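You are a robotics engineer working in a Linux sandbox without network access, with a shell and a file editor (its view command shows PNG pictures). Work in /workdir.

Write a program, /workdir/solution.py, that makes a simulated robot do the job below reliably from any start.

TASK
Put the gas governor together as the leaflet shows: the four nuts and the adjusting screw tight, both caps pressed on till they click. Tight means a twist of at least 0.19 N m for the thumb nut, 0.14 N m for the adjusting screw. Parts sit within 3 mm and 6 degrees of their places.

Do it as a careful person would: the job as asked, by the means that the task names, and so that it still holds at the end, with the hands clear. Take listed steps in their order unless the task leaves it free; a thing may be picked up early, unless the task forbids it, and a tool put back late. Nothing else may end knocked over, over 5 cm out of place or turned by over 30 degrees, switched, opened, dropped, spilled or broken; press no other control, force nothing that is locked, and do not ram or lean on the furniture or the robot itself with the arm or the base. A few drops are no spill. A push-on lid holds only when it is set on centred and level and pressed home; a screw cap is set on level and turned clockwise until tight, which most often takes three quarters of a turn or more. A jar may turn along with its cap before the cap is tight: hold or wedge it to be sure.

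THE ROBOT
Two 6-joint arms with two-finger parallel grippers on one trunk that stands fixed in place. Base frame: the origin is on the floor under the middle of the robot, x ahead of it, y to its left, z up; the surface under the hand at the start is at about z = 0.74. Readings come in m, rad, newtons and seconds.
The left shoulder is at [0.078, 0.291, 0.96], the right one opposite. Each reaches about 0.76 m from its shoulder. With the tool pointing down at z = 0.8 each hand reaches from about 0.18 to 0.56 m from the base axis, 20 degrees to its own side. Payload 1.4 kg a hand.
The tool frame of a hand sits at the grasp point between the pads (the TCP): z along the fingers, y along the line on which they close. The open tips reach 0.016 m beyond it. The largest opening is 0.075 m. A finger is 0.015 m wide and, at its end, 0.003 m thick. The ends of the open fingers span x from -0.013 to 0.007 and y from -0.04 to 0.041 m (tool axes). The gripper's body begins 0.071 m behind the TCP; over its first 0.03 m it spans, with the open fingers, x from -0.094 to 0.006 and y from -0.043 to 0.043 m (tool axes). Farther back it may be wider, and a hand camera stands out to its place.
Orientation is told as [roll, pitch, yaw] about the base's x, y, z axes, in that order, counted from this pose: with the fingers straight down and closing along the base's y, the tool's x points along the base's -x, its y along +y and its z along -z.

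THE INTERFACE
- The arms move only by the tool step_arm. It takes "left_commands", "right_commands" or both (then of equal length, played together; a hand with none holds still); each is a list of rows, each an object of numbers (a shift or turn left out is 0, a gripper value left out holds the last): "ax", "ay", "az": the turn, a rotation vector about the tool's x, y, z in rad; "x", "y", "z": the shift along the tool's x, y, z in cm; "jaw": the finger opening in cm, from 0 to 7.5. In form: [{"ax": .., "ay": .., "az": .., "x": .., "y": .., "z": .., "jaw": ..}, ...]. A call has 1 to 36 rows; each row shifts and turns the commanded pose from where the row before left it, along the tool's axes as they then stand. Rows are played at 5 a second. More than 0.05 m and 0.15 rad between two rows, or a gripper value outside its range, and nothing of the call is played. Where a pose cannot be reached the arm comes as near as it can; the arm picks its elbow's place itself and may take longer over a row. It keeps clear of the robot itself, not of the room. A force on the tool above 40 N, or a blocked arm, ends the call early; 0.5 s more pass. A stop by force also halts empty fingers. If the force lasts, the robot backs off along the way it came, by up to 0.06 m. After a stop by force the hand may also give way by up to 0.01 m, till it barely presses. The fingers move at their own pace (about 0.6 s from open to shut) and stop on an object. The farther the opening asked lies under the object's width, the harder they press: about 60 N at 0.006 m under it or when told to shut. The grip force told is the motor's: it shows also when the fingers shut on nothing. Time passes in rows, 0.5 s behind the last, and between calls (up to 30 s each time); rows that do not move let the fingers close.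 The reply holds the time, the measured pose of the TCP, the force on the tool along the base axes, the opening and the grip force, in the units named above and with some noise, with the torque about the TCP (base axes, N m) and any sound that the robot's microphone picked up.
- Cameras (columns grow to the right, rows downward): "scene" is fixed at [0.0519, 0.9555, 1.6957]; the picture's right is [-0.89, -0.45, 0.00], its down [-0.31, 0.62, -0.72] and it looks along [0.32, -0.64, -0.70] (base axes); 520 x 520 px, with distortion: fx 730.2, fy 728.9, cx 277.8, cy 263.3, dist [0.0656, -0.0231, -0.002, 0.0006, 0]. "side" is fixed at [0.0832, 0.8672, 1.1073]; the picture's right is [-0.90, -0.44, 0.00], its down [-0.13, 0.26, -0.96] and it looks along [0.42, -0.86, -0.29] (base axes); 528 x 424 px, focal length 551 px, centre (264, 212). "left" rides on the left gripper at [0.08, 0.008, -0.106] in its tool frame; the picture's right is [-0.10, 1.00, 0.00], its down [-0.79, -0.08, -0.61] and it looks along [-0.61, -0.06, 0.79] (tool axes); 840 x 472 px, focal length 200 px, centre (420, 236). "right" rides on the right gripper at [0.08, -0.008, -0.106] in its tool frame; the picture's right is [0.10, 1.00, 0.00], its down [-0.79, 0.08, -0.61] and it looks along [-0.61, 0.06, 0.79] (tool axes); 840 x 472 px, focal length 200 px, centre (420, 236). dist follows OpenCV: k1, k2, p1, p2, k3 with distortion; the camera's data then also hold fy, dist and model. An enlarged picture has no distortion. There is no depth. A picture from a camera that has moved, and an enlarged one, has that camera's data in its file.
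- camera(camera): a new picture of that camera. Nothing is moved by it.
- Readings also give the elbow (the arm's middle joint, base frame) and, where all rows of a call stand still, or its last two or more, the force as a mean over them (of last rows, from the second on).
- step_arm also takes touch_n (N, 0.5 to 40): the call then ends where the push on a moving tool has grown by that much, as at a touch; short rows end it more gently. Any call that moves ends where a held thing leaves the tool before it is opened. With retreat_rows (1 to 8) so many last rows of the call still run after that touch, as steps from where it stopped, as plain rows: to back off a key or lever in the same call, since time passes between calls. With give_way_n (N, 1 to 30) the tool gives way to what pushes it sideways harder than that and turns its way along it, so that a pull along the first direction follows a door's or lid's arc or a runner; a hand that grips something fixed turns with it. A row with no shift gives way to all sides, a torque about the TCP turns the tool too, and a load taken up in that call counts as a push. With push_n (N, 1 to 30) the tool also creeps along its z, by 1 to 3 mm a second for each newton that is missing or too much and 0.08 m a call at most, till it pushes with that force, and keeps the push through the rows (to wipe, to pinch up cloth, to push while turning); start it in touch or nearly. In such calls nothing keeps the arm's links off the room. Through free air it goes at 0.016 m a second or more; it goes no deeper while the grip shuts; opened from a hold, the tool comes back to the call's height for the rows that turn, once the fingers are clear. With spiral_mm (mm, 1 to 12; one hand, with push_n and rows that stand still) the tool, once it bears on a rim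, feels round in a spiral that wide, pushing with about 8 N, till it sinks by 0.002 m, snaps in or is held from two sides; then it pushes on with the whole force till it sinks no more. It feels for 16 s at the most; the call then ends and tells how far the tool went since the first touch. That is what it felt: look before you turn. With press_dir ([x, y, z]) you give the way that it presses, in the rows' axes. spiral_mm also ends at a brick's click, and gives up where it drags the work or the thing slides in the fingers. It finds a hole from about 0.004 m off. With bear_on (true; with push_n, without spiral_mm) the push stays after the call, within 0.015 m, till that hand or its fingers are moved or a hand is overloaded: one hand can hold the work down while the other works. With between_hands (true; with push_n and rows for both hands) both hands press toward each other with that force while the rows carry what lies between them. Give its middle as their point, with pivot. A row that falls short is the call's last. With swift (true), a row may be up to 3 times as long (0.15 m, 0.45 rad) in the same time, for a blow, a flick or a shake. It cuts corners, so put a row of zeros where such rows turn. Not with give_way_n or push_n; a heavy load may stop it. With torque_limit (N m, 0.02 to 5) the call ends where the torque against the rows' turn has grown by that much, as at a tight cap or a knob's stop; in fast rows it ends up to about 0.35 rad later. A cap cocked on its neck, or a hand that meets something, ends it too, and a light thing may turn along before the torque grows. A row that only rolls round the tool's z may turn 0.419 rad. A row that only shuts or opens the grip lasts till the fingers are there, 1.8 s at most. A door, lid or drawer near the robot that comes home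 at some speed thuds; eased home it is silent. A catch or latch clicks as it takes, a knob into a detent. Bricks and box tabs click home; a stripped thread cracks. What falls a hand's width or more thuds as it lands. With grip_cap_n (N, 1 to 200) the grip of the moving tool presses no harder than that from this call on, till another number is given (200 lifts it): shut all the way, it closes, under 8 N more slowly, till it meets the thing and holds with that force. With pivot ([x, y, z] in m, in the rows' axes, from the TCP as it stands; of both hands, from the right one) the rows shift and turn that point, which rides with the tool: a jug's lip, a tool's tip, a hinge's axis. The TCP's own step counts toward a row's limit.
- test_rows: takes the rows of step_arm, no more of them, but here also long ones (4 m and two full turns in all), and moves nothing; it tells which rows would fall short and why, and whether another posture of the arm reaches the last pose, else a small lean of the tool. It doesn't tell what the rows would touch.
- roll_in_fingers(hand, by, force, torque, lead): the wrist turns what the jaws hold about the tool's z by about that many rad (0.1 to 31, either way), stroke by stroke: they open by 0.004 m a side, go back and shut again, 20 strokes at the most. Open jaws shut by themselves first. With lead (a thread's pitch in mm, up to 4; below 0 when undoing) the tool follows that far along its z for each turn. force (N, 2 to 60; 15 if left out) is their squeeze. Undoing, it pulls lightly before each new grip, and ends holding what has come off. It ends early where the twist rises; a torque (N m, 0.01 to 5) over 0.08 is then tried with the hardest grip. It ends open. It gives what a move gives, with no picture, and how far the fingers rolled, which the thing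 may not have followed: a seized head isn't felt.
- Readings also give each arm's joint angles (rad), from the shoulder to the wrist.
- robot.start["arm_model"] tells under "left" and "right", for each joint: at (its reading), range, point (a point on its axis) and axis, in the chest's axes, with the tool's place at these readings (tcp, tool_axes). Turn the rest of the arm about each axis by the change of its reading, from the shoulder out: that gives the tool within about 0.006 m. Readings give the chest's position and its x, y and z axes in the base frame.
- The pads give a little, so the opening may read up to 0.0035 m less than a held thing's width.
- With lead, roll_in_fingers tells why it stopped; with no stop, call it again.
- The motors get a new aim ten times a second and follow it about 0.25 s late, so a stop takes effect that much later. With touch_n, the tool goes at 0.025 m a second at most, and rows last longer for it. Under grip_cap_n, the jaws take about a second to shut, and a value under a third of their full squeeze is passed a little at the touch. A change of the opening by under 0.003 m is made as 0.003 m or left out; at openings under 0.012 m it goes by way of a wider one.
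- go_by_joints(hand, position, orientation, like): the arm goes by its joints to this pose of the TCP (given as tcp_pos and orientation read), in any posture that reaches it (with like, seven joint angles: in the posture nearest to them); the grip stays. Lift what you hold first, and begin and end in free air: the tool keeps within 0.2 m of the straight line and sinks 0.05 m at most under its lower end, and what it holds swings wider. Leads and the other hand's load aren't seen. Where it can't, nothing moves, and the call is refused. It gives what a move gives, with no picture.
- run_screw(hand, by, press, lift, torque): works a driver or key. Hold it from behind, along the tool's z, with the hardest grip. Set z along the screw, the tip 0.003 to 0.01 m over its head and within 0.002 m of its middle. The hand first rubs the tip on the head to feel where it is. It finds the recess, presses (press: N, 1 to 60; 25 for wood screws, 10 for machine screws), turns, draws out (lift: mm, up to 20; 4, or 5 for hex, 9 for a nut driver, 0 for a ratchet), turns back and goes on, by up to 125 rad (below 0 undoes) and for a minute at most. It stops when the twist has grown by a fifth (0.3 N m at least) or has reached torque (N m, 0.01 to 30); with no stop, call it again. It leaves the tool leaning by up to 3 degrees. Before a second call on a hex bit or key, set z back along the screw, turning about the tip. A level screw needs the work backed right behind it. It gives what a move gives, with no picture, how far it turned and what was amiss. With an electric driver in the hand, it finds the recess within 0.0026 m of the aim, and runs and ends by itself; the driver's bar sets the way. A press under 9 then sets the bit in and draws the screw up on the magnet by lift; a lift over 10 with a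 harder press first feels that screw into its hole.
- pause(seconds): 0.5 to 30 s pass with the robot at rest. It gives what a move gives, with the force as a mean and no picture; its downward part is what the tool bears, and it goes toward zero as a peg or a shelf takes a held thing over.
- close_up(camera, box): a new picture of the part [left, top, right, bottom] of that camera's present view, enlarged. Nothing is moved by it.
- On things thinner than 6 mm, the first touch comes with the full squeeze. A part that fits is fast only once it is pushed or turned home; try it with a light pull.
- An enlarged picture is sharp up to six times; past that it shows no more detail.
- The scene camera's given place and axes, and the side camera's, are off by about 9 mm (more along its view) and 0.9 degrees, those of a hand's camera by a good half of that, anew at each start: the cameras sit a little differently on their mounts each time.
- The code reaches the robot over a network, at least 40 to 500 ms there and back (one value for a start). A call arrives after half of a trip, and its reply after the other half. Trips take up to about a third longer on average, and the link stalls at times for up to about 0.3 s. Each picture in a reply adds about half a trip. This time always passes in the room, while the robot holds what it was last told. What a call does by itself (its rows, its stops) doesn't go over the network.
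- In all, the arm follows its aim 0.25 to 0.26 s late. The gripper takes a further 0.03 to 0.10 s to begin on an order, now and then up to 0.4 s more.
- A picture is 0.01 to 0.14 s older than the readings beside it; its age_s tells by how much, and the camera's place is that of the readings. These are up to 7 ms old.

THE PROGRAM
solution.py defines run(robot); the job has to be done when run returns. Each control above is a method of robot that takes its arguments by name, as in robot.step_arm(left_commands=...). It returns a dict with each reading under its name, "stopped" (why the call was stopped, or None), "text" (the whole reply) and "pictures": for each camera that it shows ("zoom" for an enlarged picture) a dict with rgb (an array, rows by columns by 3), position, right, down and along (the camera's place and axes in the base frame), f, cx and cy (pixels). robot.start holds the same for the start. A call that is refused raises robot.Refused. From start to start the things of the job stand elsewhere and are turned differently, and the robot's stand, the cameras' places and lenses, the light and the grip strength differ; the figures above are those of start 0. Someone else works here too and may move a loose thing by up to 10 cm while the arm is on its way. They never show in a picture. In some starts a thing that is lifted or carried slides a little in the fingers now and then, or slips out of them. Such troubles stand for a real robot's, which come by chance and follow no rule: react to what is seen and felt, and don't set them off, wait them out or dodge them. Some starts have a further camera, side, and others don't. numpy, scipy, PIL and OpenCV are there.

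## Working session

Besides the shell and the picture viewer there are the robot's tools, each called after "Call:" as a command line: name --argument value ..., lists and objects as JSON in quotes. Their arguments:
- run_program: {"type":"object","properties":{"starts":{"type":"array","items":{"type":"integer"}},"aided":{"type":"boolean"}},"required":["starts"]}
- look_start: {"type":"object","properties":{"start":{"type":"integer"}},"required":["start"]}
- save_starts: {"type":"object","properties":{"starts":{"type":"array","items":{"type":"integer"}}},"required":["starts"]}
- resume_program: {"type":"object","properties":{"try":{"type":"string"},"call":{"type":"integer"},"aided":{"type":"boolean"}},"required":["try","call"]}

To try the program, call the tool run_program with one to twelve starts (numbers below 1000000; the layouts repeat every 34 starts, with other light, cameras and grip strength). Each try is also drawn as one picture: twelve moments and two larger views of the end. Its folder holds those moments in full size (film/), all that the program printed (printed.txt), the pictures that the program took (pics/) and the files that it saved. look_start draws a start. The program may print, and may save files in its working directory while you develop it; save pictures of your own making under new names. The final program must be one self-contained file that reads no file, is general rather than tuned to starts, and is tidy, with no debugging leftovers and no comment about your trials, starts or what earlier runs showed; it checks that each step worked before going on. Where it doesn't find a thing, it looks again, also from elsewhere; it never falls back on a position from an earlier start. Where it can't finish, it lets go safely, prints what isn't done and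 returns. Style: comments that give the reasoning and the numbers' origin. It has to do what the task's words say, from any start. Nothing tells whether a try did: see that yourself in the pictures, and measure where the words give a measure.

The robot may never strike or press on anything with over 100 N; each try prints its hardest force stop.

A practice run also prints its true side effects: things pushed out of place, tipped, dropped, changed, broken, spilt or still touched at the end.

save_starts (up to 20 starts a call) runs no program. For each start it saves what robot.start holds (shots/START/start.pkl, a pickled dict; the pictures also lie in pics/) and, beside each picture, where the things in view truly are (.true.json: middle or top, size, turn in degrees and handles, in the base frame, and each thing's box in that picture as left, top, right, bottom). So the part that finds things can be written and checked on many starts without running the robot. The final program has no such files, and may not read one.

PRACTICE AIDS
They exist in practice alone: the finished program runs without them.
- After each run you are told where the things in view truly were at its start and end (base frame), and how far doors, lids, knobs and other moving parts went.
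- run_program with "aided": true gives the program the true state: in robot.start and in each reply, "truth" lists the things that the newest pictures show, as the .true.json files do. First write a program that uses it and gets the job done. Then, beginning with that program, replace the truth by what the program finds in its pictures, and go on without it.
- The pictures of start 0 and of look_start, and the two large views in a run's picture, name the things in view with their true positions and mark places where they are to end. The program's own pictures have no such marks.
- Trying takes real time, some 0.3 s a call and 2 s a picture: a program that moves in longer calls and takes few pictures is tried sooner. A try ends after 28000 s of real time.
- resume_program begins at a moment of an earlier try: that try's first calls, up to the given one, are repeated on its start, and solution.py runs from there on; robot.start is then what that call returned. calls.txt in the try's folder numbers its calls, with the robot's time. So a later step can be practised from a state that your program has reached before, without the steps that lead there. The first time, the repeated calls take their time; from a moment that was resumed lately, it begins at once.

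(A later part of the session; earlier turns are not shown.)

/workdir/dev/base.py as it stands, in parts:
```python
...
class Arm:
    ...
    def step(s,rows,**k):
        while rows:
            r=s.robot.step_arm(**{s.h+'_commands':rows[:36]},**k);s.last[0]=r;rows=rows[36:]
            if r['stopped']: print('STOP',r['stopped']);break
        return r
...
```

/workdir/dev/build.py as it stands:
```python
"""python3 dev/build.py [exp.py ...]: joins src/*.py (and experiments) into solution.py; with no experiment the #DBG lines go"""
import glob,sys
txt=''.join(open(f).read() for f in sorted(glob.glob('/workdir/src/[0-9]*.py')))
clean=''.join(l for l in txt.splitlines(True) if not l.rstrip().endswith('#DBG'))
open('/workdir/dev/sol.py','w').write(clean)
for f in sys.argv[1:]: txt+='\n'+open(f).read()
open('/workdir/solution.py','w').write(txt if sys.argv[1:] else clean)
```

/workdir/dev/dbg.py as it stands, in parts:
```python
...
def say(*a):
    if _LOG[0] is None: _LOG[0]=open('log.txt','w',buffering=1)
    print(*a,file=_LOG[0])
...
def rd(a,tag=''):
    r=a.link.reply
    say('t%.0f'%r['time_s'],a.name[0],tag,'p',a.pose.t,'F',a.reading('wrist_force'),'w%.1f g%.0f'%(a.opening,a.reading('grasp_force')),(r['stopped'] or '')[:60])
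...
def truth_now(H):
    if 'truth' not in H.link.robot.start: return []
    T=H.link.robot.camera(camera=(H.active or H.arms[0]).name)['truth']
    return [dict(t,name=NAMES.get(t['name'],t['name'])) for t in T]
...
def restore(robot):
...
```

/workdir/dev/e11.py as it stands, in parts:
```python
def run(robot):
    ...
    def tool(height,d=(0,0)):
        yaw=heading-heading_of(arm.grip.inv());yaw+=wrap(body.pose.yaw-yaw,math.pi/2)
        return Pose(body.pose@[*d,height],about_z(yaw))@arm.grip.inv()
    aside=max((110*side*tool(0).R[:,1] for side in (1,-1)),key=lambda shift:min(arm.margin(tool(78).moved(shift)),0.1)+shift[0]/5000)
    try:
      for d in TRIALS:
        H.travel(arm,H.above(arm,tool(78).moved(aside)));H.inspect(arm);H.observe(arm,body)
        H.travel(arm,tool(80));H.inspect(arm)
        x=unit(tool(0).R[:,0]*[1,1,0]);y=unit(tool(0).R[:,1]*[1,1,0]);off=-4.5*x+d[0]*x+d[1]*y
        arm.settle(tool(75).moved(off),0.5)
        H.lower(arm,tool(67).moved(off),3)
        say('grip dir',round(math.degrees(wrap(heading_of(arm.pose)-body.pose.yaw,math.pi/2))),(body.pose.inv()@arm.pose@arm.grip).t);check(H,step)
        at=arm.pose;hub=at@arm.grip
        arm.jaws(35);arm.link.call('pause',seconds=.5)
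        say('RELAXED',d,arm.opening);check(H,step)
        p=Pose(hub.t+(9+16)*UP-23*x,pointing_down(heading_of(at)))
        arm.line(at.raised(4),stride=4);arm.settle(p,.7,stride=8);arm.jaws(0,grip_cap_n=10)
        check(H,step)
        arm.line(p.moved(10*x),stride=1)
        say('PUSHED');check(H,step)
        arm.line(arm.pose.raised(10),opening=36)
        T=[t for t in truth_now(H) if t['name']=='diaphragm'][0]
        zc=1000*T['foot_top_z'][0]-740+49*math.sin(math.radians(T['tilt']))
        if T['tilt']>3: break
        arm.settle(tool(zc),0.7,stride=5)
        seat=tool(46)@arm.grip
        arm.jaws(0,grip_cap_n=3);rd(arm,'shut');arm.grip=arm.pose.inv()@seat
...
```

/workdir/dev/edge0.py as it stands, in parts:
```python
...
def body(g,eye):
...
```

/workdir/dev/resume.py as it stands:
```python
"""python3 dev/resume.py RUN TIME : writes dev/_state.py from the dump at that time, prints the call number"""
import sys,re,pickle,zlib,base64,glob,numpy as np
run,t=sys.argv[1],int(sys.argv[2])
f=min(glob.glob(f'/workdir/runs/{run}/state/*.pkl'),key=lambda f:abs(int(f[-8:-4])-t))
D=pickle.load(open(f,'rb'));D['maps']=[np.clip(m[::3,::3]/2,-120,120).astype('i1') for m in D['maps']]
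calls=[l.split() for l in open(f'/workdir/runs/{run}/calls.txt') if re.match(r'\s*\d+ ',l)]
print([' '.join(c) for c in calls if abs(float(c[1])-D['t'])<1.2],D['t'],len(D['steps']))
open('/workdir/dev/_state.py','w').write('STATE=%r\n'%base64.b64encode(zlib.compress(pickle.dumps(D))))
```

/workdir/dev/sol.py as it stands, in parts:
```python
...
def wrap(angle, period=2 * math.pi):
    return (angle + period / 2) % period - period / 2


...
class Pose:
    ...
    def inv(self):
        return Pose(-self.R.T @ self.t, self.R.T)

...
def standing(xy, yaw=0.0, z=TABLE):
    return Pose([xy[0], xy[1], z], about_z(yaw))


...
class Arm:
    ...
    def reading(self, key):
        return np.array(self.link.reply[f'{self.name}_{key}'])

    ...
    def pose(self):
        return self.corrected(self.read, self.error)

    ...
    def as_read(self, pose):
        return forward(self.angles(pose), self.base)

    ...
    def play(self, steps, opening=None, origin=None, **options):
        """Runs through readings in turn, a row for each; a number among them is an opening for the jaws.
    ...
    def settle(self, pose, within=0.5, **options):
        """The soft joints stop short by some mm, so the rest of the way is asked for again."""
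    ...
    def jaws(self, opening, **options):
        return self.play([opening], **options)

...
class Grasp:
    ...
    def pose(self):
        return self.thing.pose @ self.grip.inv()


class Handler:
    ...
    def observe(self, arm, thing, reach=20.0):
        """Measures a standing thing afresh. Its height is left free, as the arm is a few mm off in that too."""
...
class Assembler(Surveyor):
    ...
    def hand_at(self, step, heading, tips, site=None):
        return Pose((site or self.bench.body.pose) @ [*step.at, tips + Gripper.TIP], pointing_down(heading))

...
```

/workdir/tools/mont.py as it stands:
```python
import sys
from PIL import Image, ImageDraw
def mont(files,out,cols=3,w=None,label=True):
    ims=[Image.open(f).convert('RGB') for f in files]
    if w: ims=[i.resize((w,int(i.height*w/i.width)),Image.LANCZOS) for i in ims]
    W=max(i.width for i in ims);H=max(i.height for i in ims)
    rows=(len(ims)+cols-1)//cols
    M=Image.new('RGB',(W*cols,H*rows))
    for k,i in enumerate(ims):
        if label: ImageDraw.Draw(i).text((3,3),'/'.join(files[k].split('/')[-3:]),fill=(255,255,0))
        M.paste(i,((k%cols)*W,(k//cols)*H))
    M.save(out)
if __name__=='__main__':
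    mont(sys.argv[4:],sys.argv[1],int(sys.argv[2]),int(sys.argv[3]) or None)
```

Call:
resume_program --try "029_start14" --call 277 --aided true

```text
start 14: the program ran to its end; ended at 432 s after 57 calls; force stops 0; side effects: none; picture: runs/034_start14/film.png
truly, at the start (base frame, m): governor body middle [0.602, 0.126, 0.775], turned -39.0 degrees; filter ring middle [0.383, 0.338, 0.756], turned -31.0 degrees; valve spindle middle [0.499, 0.297, 0.762], turned 8.0 degrees; diaphragm middle [0.42, -0.057, 0.75], turned 17.0 degrees; spring middle [0.438, 0.185, 0.759], turned -165.0 degrees; spring button middle [0.532, -0.018, 0.747], turned -67.0 degrees; governor cover middle [0.575, -0.167, 0.775], turned -67.0 degrees; thumb nut middle [0.718, -0.31, 0.746], turned 104.0 degrees; thumb nut middle [0.442, 0.038, 0.746], turned 16.0 degrees; thumb nut middle [0.443, -0.292, 0.746], turned 98.0 degrees; thumb nut middle [0.661, -0.057, 0.746], turned 104.0 degrees; adjusting screw middle [0.382, -0.248, 0.752], turned -111.0 degrees; dust cap middle [0.555, -0.333, 0.753], turned -40.0 degrees; test point cap middle [0.341, 0.098, 0.749], turned 78.0 degrees; swirl disc middle [0.545, 0.62, 0.791], turned -90.0 degrees; swirl disc rest middle [0.545, 0.62, 0.745], turned -90.0 degrees
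truly, at the end (base frame, m): governor body middle [0.397, 0.458, 0.775], turned 25.0 degrees; filter ring middle [0.396, 0.458, 0.768], turned 10.0 degrees; diaphragm middle [0.397, 0.458, 0.796], turned -155.0 degrees; spring middle [0.438, 0.185, 0.759], turned -165.0 degrees; spring button middle [0.532, -0.018, 0.747], turned -67.0 degrees; governor cover middle [0.575, -0.167, 0.775], turned -67.0 degrees; thumb nut middle [0.718, -0.31, 0.746], turned 104.0 degrees; thumb nut middle [0.442, 0.038, 0.746], turned 16.0 degrees; thumb nut middle [0.443, -0.292, 0.746], turned 98.0 degrees; thumb nut middle [0.661, -0.057, 0.746], turned 104.0 degrees; adjusting screw middle [0.382, -0.248, 0.752], turned -111.0 degrees; dust cap middle [0.555, -0.333, 0.753], turned -40.0 degrees; test point cap middle [0.341, 0.098, 0.749], turned 78.0 degrees; swirl disc middle [0.545, 0.62, 0.791], turned -90.0 degrees; swirl disc rest middle [0.545, 0.62, 0.745], turned -90.0 degrees; ignition electrode middle [0.593, 0.72, 0.795], turned 0.0 degrees
```

```bash
cd /workdir && grep -v lower runs/034_start14/log.txt | cut -c1-65; cat runs/034_start14/printed.txt | tail
```

```text
#1 observe diaphragm 0.65/320 [-3.28 -3.27  0.19]
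#2 observe diaphragm 0.66/317 [-1.51 -0.80 -0.04]
t382 l shut p [417.17 -62.15 762.47] F [0.20 0.70 0.10] w22.8 g1 
#3 inspect diaphragm 0.46/290 [ 2.01  1.41 -2.58  0.03  0.69  0.2
#4 inspect diaphragm 0.42/291 [-0.35 -0.09  0.84  0.12 -0.55 -0.2
#5 observe body 0.58/645 [ 0.24 -1.73  0.46]
#6 inspect diaphragm 0.49/289 [ 0.28 -0.02 -0.68 -0.32  0.53  0.4
grip dir 14 [ 5.20 -0.17 71.77]
TRUE diaphragm [ 6.00 -1.00 70.00] seat 46 tilt 0 rel -180 body [
RELAXED (0, -1.2) 35.2
TRUE diaphragm [ 6.00 -1.00 70.00] seat 46 tilt 0 rel -180 body [
TRUE diaphragm [ 6.00 -1.00 70.00] seat 46 tilt 0 rel -180 body [
PUSHED
TRUE diaphragm [ 3.00 -1.00 70.00] seat 46 tilt 0 rel 179 body [3
t424 l shut p [397.27 458.56 830.80] F [0.90 0.00 0.60] w0.0 g0 
t427 l lifted p [397.82 458.36 863.81] F [ 0.10  1.00 -1.20] w0.0
TRUE diaphragm [ 0.00  0.00 46.00] seat 46 tilt 0 rel -180 body [
#7 observe body 0.37/699 [ 0.04  1.31 -0.24]
T the body is not where it was
```

```bash
cd /workdir && sed -i 's/p.moved(10\*x),stride=1)/p.moved(14*x),stride=1)/; s/off=-4.5\*x/off=-4*x/' dev/e11.py && python3 dev/build.py dev/_state.py dev/dbg.py dev/e11.py
```

```text
(no output)
```

Call:
resume_program --try "029_start14" --call 277 --aided true

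```text
start 14: the program ran to its end; ended at 561 s after 159 calls; force stops 0; side effects: none; picture: runs/035_start14/film.png
truly, at the start (base frame, m): governor body middle [0.602, 0.126, 0.775], turned -39.0 degrees; filter ring middle [0.383, 0.338, 0.756], turned -31.0 degrees; valve spindle middle [0.499, 0.297, 0.762], turned 8.0 degrees; diaphragm middle [0.42, -0.057, 0.75], turned 17.0 degrees; spring middle [0.438, 0.185, 0.759], turned -165.0 degrees; spring button middle [0.532, -0.018, 0.747], turned -67.0 degrees; governor cover middle [0.575, -0.167, 0.775], turned -67.0 degrees; thumb nut middle [0.718, -0.31, 0.746], turned 104.0 degrees; thumb nut middle [0.442, 0.038, 0.746], turned 16.0 degrees; thumb nut middle [0.443, -0.292, 0.746], turned 98.0 degrees; thumb nut middle [0.661, -0.057, 0.746], turned 104.0 degrees; adjusting screw middle [0.382, -0.248, 0.752], turned -111.0 degrees; dust cap middle [0.555, -0.333, 0.753], turned -40.0 degrees; test point cap middle [0.341, 0.098, 0.749], turned 78.0 degrees; swirl disc middle [0.545, 0.62, 0.791], turned -90.0 degrees; swirl disc rest middle [0.545, 0.62, 0.745], turned -90.0 degrees
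truly, at the end (base frame, m): governor body middle [0.398, 0.459, 0.775], turned 25.0 degrees; filter ring middle [0.397, 0.458, 0.768], turned 10.0 degrees; diaphragm middle [0.393, 0.444, 0.82], turned -155.0 degrees; spring middle [0.438, 0.185, 0.759], turned -165.0 degrees; spring button middle [0.532, -0.018, 0.747], turned -67.0 degrees; governor cover middle [0.575, -0.167, 0.775], turned -67.0 degrees; thumb nut middle [0.718, -0.31, 0.746], turned 104.0 degrees; thumb nut middle [0.442, 0.038, 0.746], turned 16.0 degrees; thumb nut middle [0.443, -0.292, 0.746], turned 98.0 degrees; thumb nut middle [0.661, -0.057, 0.746], turned 104.0 degrees; adjusting screw middle [0.382, -0.248, 0.752], turned -111.0 degrees; dust cap middle [0.555, -0.333, 0.753], turned -40.0 degrees; test point cap middle [0.341, 0.098, 0.749], turned 78.0 degrees; swirl disc middle [0.545, 0.62, 0.791], turned -90.0 degrees; swirl disc rest middle [0.545, 0.62, 0.745], turned -90.0 degrees; ignition electrode middle [0.593, 0.72, 0.795], turned 0.0 degrees
```

```bash
cd /workdir && grep -vE "lower|^#|shut|lifted" runs/035_start14/log.txt | cut -c1-62; cat runs/035_start14/printed.txt | tail
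```

```text
grip dir 14 [ 4.60 -1.38 71.82]
TRUE diaphragm [ 6.00 -1.00 69.00] seat 46 tilt 1 rel -180 bod
RELAXED (0, -1.2) 34.8
TRUE diaphragm [ 6.00 -1.00 70.00] seat 46 tilt 0 rel -180 bod
TRUE diaphragm [ 6.00 -1.00 70.00] seat 46 tilt 0 rel -180 bod
PUSHED
TRUE diaphragm [ 0.00  0.00 46.00] seat 46 tilt 0 rel -180 bod
TRUE diaphragm [ 0.00  0.00 75.00] seat 46 tilt 0 rel -180 bod
grip dir 15 [ 3.41  2.06 71.60]
TRUE diaphragm [ 4.00  1.00 70.00] seat 46 tilt 0 rel -180 bod
RELAXED (0, 1.2) 35.0
TRUE diaphragm [ 4.00  1.00 70.00] seat 46 tilt 0 rel -180 bod
TRUE diaphragm [ 4.00  1.00 70.00] seat 46 tilt 0 rel -180 bod
PUSHED
TRUE diaphragm [-1.00  0.00 46.00] seat 46 tilt 0 rel -180 bod
TRUE diaphragm [ 1.00 -0.00 75.00] seat 46 tilt 0 rel -180 bod
grip dir 15 [ 2.48  0.75 73.16]
TRUE diaphragm [ 4.00  1.00 70.00] seat 46 tilt 1 rel -180 bod
RELAXED (1.2, 0) 35.0
TRUE diaphragm [ 4.00  1.00 70.00] seat 46 tilt 0 rel -180 bod
TRUE diaphragm [ 4.00  1.00 70.00] seat 46 tilt 0 rel -180 bod
PUSHED
TRUE diaphragm [ 0.00  0.00 46.00] seat 46 tilt 0 rel -180 bod
TRUE diaphragm [-0.00 -1.00 67.00] seat 46 tilt 1 rel -180 bod
grip dir 15 [ 3.68  1.20 70.21]
TRUE diaphragm [ 5.00 -5.00 70.00] seat 46 tilt 0 rel 179 body
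RELAXED (0, 0) 35.0
TRUE diaphragm [ 5.00 -3.00 70.00] seat 46 tilt 0 rel -180 bod
TRUE diaphragm [ 6.00 -2.00 70.00] seat 46 tilt 0 rel -180 bod
PUSHED
TRUE diaphragm [ 1.00 -6.00 70.00] seat 46 tilt 0 rel -180 bod
TRUE diaphragm [-11.00 -11.00  70.00] seat 46 tilt 0 rel -180 
T the body is not where it was
```

```bash
cd /workdir && python3 dev/resume.py 029_start7 1584 && awk '$2>1740 && $2<1790' runs/029_start7/calls.txt | tr '\n' ';' | cut -c1-1500; cat > dev/e13.py <<'E'
def run(robot):
    H=restore(robot);step=H.steps[0];body=H.bench.body;arm=H.arms[0];H.active=arm
    H.bench.things=[t for t in H.bench.things if t.name!='thumb nut']
    swing=H.swing(arm,step);say('swing',math.degrees(swing[0]-swing[-1]))
    def tr():
        T=truth_now(H);c=[t for t in T if t['name']=='cover'][0];P=standing(np.array(c['centre'][:2])*1000,body.pose.yaw)
        n=min([t for t in T if t['name']=='thumb nut'],key=lambda t:np.linalg.norm((P.inv()@(np.array(t['centre'])*1000))[:2]-step.at))
        b=[t for t in T if t['name']=='body'][0]
        return 'past %.0f body %.0f'%(math.degrees(wrap(math.radians(SEAT-n['yaw']+b['yaw']))),b['yaw']),P.t[:2]
    H.observe(arm,body,6)
    for k in range(3):
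        arm.jaws(32);arm.settle(H.hand_at(step,swing[0],step.tips),.6,stride=6);arm.jaws(0,grip_cap_n=200)
        rd(arm,'shut');z0=arm.pose.t[2]
        headings=np.arange(swing[0],max(swing[-1],swing[0]-1.3),-0.1)
        path=[arm.as_read(H.hand_at(step,h,step.tips-DEPTH)) for h in headings]
        r=arm.play([path[0]]*4);rd(arm,'pushed')
        for before,after in zip(path,path[1:]):
            r=arm.play([after]*4,origin=before)
            say('M',arm.reading('moment'),'F',arm.reading('wrist_force'),'dz %.1f'%(arm.pose.t[2]-z0),*tr())
            if arm.reading('moment')[2]>.36: break
        else: continue
        break
    arm.jaws(32);say(*tr())
SEAT=169;DEPTH=8
E
python3 dev/build.py dev/_state.py dev/dbg.py dev/e13.py
```

```text
['1038 1584.3 s pause', '1039 1584.5 s close_up', '1040 1584.9 s camera'] 1584.3 4
1135 1743.1 s step_arm;1136 1744.2 s pause;1137 1744.3 s close_up;1138 1746.2 s step_arm;1139 1747.1 s step_arm;1140 1747.9 s step_arm;1141 1756.0 s step_arm;1142 1764.1 s step_arm;1143 1764.2 s camera;1144 1765.5 s pause;1145 1765.7 s close_up;1146 1767.6 s step_arm;1147 1768.6 s step_arm;1148 1770.1 s step_arm;1149 1771.7 s step_arm;1150 1773.1 s step_arm;1151 1774.6 s step_arm;1152 1776.1 s step_arm;1153 1777.5 s step_arm;1154 1778.9 s step_arm;1155 1780.4 s step_arm;1156 1781.8 s step_arm;1157 1783.3 s step_arm;1158 1784.8 s step_arm;1159 1786.2 s step_arm;1160 1787.6 s step_arm;1161 1789.1 s step_arm;
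```

Call:
resume_program --try "029_start7" --call 1144 --aided true

```text
start 7: the program ran to its end; ended at 1819 s after 51 calls; force stops 0; side effects: gv cover is still touched; picture: runs/036_start7/film.png
truly, at the start (base frame, m): governor body middle [0.4, 0.222, 0.775], turned 82.0 degrees; filter ring middle [0.421, -0.173, 0.756], turned -100.0 degrees; valve spindle middle [0.46, 0.065, 0.762], turned 25.0 degrees; diaphragm middle [0.563, 0.265, 0.75], turned -167.0 degrees; spring middle [0.282, 0.241, 0.759], turned -97.0 degrees; spring button middle [0.4, 0.076, 0.747], turned -71.0 degrees; governor cover middle [0.317, -0.317, 0.775], turned -168.0 degrees; thumb nut middle [0.455, -0.079, 0.746], turned 56.0 degrees; thumb nut middle [0.532, -0.154, 0.746], turned -5.0 degrees; thumb nut middle [0.529, 0.022, 0.746], turned 93.0 degrees; thumb nut middle [0.558, -0.328, 0.746], turned 78.0 degrees; adjusting screw middle [0.36, -0.049, 0.752], turned -90.0 degrees; dust cap middle [0.288, -0.169, 0.753], turned -107.0 degrees; test point cap middle [0.307, 0.344, 0.749], turned -157.0 degrees
truly, at the end (base frame, m): governor body middle [0.396, 0.217, 0.775], turned 61.0 degrees; filter ring middle [0.396, 0.218, 0.768], turned -53.0 degrees; valve spindle middle [0.396, 0.218, 0.774], turned 106.0 degrees; diaphragm middle [0.396, 0.218, 0.796], turned 151.0 degrees; spring middle [0.396, 0.218, 0.819], turned -78.0 degrees; spring button middle [0.396, 0.218, 0.84], turned -68.0 degrees; governor cover middle [0.396, 0.217, 0.823], turned -120.0 degrees; thumb nut middle [0.411, 0.164, 0.8], turned 10.0 degrees; thumb nut middle [0.343, 0.202, 0.8], turned -179.0 degrees; thumb nut middle [0.381, 0.271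, 0.8], turned -180.0 degrees; thumb nut middle [0.449, 0.233, 0.8], turned -166.0 degrees; adjusting screw middle [0.36, -0.049, 0.752], turned -90.0 degrees; dust cap middle [0.288, -0.169, 0.753], turned -107.0 degrees; test point cap middle [0.307, 0.344, 0.749], turned -157.0 degrees; governor leaflet middle [0.758, 0.052, 0.873], turned -90.0 degrees; parts bin middle [0.77, 0.49, 0.8], turned -94.0 degrees
```

```bash
cd /workdir && cut -c1-130 runs/036_start7/log.txt; cat runs/036_start7/printed.txt | tail
```

```text
swing 135.0
#1 observe body 0.44/848 [-0.19  3.05 -1.42]
t1771 l shut p [447.44 232.72 814.71] F [ 3.60 -1.30  1.80] w22.3 g58 
t1773 l pushed p [447.02 231.57 813.17] F [ 0.00  1.30 12.10] w22.3 g58 
M [ 0.04  0.09 -0.02] F [-0.60  1.40 10.00] dz -1.6 past -48 body 61 [396.00 218.00]
M [-0.05 -0.21 -0.04] F [-1.60  2.10 10.90] dz -1.9 past -42 body 61 [396.00 218.00]
M [-0.05  0.02  0.00] F [-0.80  3.20 10.10] dz -1.7 past -37 body 61 [396.00 218.00]
M [0.07 0.24 0.01] F [ 2.50  1.60 11.90] dz -1.7 past -31 body 61 [396.00 218.00]
M [0.05 0.12 0.06] F [1.60 1.80 9.80] dz -1.6 past -25 body 61 [396.00 218.00]
M [0.02 0.13 0.01] F [0.20 1.90 8.80] dz -1.5 past -20 body 61 [396.00 218.00]
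M [0.13 0.11 0.06] F [-0.70  0.70 10.10] dz -1.6 past -14 body 61 [396.00 218.00]
M [ 0.10 -0.02  0.02] F [ 0.10 -0.10  9.10] dz -1.5 past -8 body 61 [396.00 218.00]
M [ 0.02 -0.01  0.04] F [ 0.00  1.50 10.30] dz -1.6 past -2 body 61 [396.00 218.00]
M [0.20 0.21 0.07] F [0.70 0.60 9.80] dz -1.7 past 3 body 61 [396.00 218.00]
M [0.23 0.06 0.06] F [0.70 0.50 8.90] dz -1.5 past 8 body 61 [396.00 218.00]
M [-0.02  0.00  0.08] F [1.20 0.90 9.80] dz -1.8 past 14 body 61 [396.00 218.00]
t1807 l shut p [447.44 232.55 814.35] F [-1.20 -0.80 -0.50] w22.7 g58 
t1808 l pushed p [447.03 231.78 813.05] F [ 0.70  1.80 12.50] w22.7 g58 
M [-0.06  0.17  0.12] F [-0.80  1.80  9.50] dz -1.5 past 18 body 61 [396.00 217.00]
M [0.04 0.03 0.09] F [-0.90  1.90  9.00] dz -1.6 past 19 body 61 [396.00 217.00]
M [0.00 0.15 0.16] F [0.30 2.70 9.80] dz -1.7 past 22 body 61 [396.00 217.00]
M [0.01 0.07 0.20] F [-0.40  1.00 10.20] dz -1.8 past 27 body 61 [396.00 217.00]
M [0.05 0.25 0.29] F [-0.80  1.00  8.90] dz -1.8 past 31 body 61 [396.00 217.00]
M [0.12 0.23 0.38] F [0.50 2.40 9.40] dz -1.7 past 36 body 61 [396.00 217.00]
past 36 body 61 [396.00 217.00]
```

```bash
cd /workdir && grep -h -B2 -E "^TROUBLE.*not where" runs/02[679]_start*/log.txt | grep -v "^--" | cut -c1-110 | head -90; grep -h "^surveyed" runs/029_start12/log.txt | grep -o "'test point cap', [^)]*"
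```

```text
ends diaphragm [ 0.13 -1.23 68.03] 70
#66 observe body 0.35/686 [ 0.78 -0.46  1.34]
TROUBLE the body is not where it was 386.1
ends diaphragm [-0.27  0.14 69.78] 70
#65 observe body 0.33/733 [-1.37  1.13  0.63]
TROUBLE the body is not where it was 357.8
site [312.00 -20.00 740.00] 0 left 0 ['thumb nut']
#29 observe thumb nut 0.04/144 [ 13.77 -16.56   1.40]
TROUBLE the thumb nut is not where it was 218.1
#55 observe diaphragm 0.65/331 [ 5.92 -2.99  0.11]
#56 observe diaphragm 0.26/307 [ 8.33 -1.35  2.16]
TROUBLE the diaphragm is not where it was 388.0
twists [0.00 0.02 0.05 0.04 0.03 0.04 0.07 0.03 0.07 0.10 0.11 0.16 0.20 0.23 0.26 0.24 0.00]
#110 observe body 0.35/550 [-0.85  2.49 -1.01]
TROUBLE the body is not where it was 780.1
#126 inspect thumb nut 0.73/121 [-0.13  0.02  0.13 -0.06 -0.13  0.00]
#127 observe body 0.14/756 [-5.88 14.61 -3.13]
TROUBLE the body is not where it was 999.9
shift cover [401.80 -45.92] [ 590.00 -260.00] right 22
#29 observe cover 0.07/406 [8.96 1.92 0.31]
TROUBLE the cover is not where it was 213.7
t466 l shut p [603.85 -11.67 804.75] F [-0.40  0.40  0.20] w5.4 g60 
#47 inspect body 0.82/401 [-3.82  0.41  2.75  1.62 -1.87  1.96]
TROUBLE the test point cap is not where it was 490.8
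STEP filter ring 220.2
#34 observe filter ring 0.05/152 [  8.44 -14.46   1.21]
TROUBLE the filter ring is not where it was 228.2
#64 inspect spring 0.57/112 [ 0.17 -0.00 -0.40  0.33 -0.33  0.01]
#65 observe body 0.31/582 [-1.46  1.66  3.89]
TROUBLE the body is not where it was 439.7
STEP thumb nut 683.5
#93 observe thumb nut 0.05/150 [ 14.48 -16.58   0.65]
TROUBLE the thumb nut is not where it was 694.5
#113 inspect thumb nut 0.76/121 [ 0.13 -0.01 -0.12 -0.05  0.15  0.00]
#114 observe body 0.19/859 [-1.86 11.08  1.93]
TROUBLE the body is not where it was 982.9
twists [0.00 0.10 0.16 0.27 0.26 0.25 0.00]
#136 observe body 0.34/667 [ 1.19 -2.89  0.15]
TROUBLE the body is not where it was 1406.7
twists [0.00 0.09 0.23 0.27 0.23 0.27 0.00]
#140 observe body 0.16/678 [-1.17 -9.19  2.07]
TROUBLE the body is not where it was 1506.6
#126 inspect thumb nut 0.74/125 [-0.19 -0.08  0.29  0.25 -0.07 -0.00]
#127 observe body 0.18/858 [ 1.42 -2.94 -1.62]
TROUBLE the body is not where it was 991.2
#191 inspect adjusting screw 0.77/130 [-0.10  0.06  0.15 -0.14  0.01 -0.00]
#192 observe body 0.15/1251 [-17.04   7.97  -4.51]
TROUBLE the body is not where it was 1850.0
'test point cap', [222.0, 213.0]
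'test point cap', [222.0, 213.0]
'test point cap', [222.0, 213.0]
```

```bash
cd /workdir && grep -E "(inspect|observe|height) spring [0-9]" runs/029_start{7,10,3}/log.txt | cut -c1-120; python3 tools/mont.py view/a.png 3 600 runs/029_start10/dbg/{068,073,074,075,077}.jpg runs/029_start14/dbg/063.jpg
```

```text
runs/029_start7/log.txt:#67 observe spring 0.61/136 [-0.18 -0.99  0.51]
runs/029_start7/log.txt:#68 observe spring 0.58/136 [ 0.07  0.00 -0.67]
runs/029_start7/log.txt:#69 inspect spring 0.58/116 [-0.61  0.70  0.62 -0.56 -0.78 -0.00]
runs/029_start7/log.txt:#70 inspect spring 0.54/116 [-0.02 -0.08 -0.14  0.13 -0.14  0.00]
runs/029_start7/log.txt:#72 inspect spring 0.55/116 [-0.17  0.11  0.14 -0.21 -0.14 -0.00]
runs/029_start7/log.txt:#74 height spring 0.58/135 [ 0.13  0.96 60.76 60.00  0.41]
runs/029_start10/log.txt:#67 observe spring 0.51/136 [ 1.33 -0.05 -0.61]
runs/029_start10/log.txt:#68 observe spring 0.52/136 [0.27 1.04 0.02]
runs/029_start10/log.txt:#69 inspect spring 0.40/112 [-0.45  0.21 -2.63  0.11 -0.33 -0.06]
runs/029_start10/log.txt:#70 inspect spring 0.43/114 [ 1.20  0.35 -3.28  0.21  0.33 -0.13]
runs/029_start10/log.txt:#71 observe spring 0.52/136 [ 2.87 -0.13 -0.76]
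runs/029_start10/log.txt:#72 observe spring 0.67/135 [-1.45  0.81  1.49]
runs/029_start10/log.txt:#73 observe spring 0.65/136 [0.04 0.64 0.25]
runs/029_start10/log.txt:#74 inspect spring 0.58/118 [ 0.21 -0.64  0.19  0.24 -0.73 -0.00]
runs/029_start10/log.txt:#75 inspect spring 0.61/117 [-0.15 -0.04  0.11 -0.12 -0.08 -0.00]
runs/029_start10/log.txt:#77 inspect spring 0.55/111 [-2.44 -0.27  3.08  0.24 -1.20 -0.00]
runs/029_start10/log.txt:#81 height spring 0.62/135 [ 0.48  0.31 60.72 60.00  0.38]
runs/029_start3/log.txt:#65 observe spring 0.64/136 [ 2.47 -0.42  0.67]
runs/029_start3/log.txt:#66 observe spring 0.67/136 [ 0.06  0.30 -0.19]
runs/029_start3/log.txt:#67 inspect spring 0.58/109 [ 0.58  0.22 -0.91 -0.18 -0.57  0.00]
runs/029_start3/log.txt:#68 inspect spring 0.57/115 [-0.07 -0.04 -0.09  0.09 -0.11  0.00]
runs/029_start3/log.txt:#70 inspect spring 0.55/112 [-0.12 -0.02  0.12 -0.02 -0.04 -0.00]
runs/029_start3/log.txt:#72 height spring 0.64/135 [ 0.86  0.45 60.09 60.00  1.18]
```

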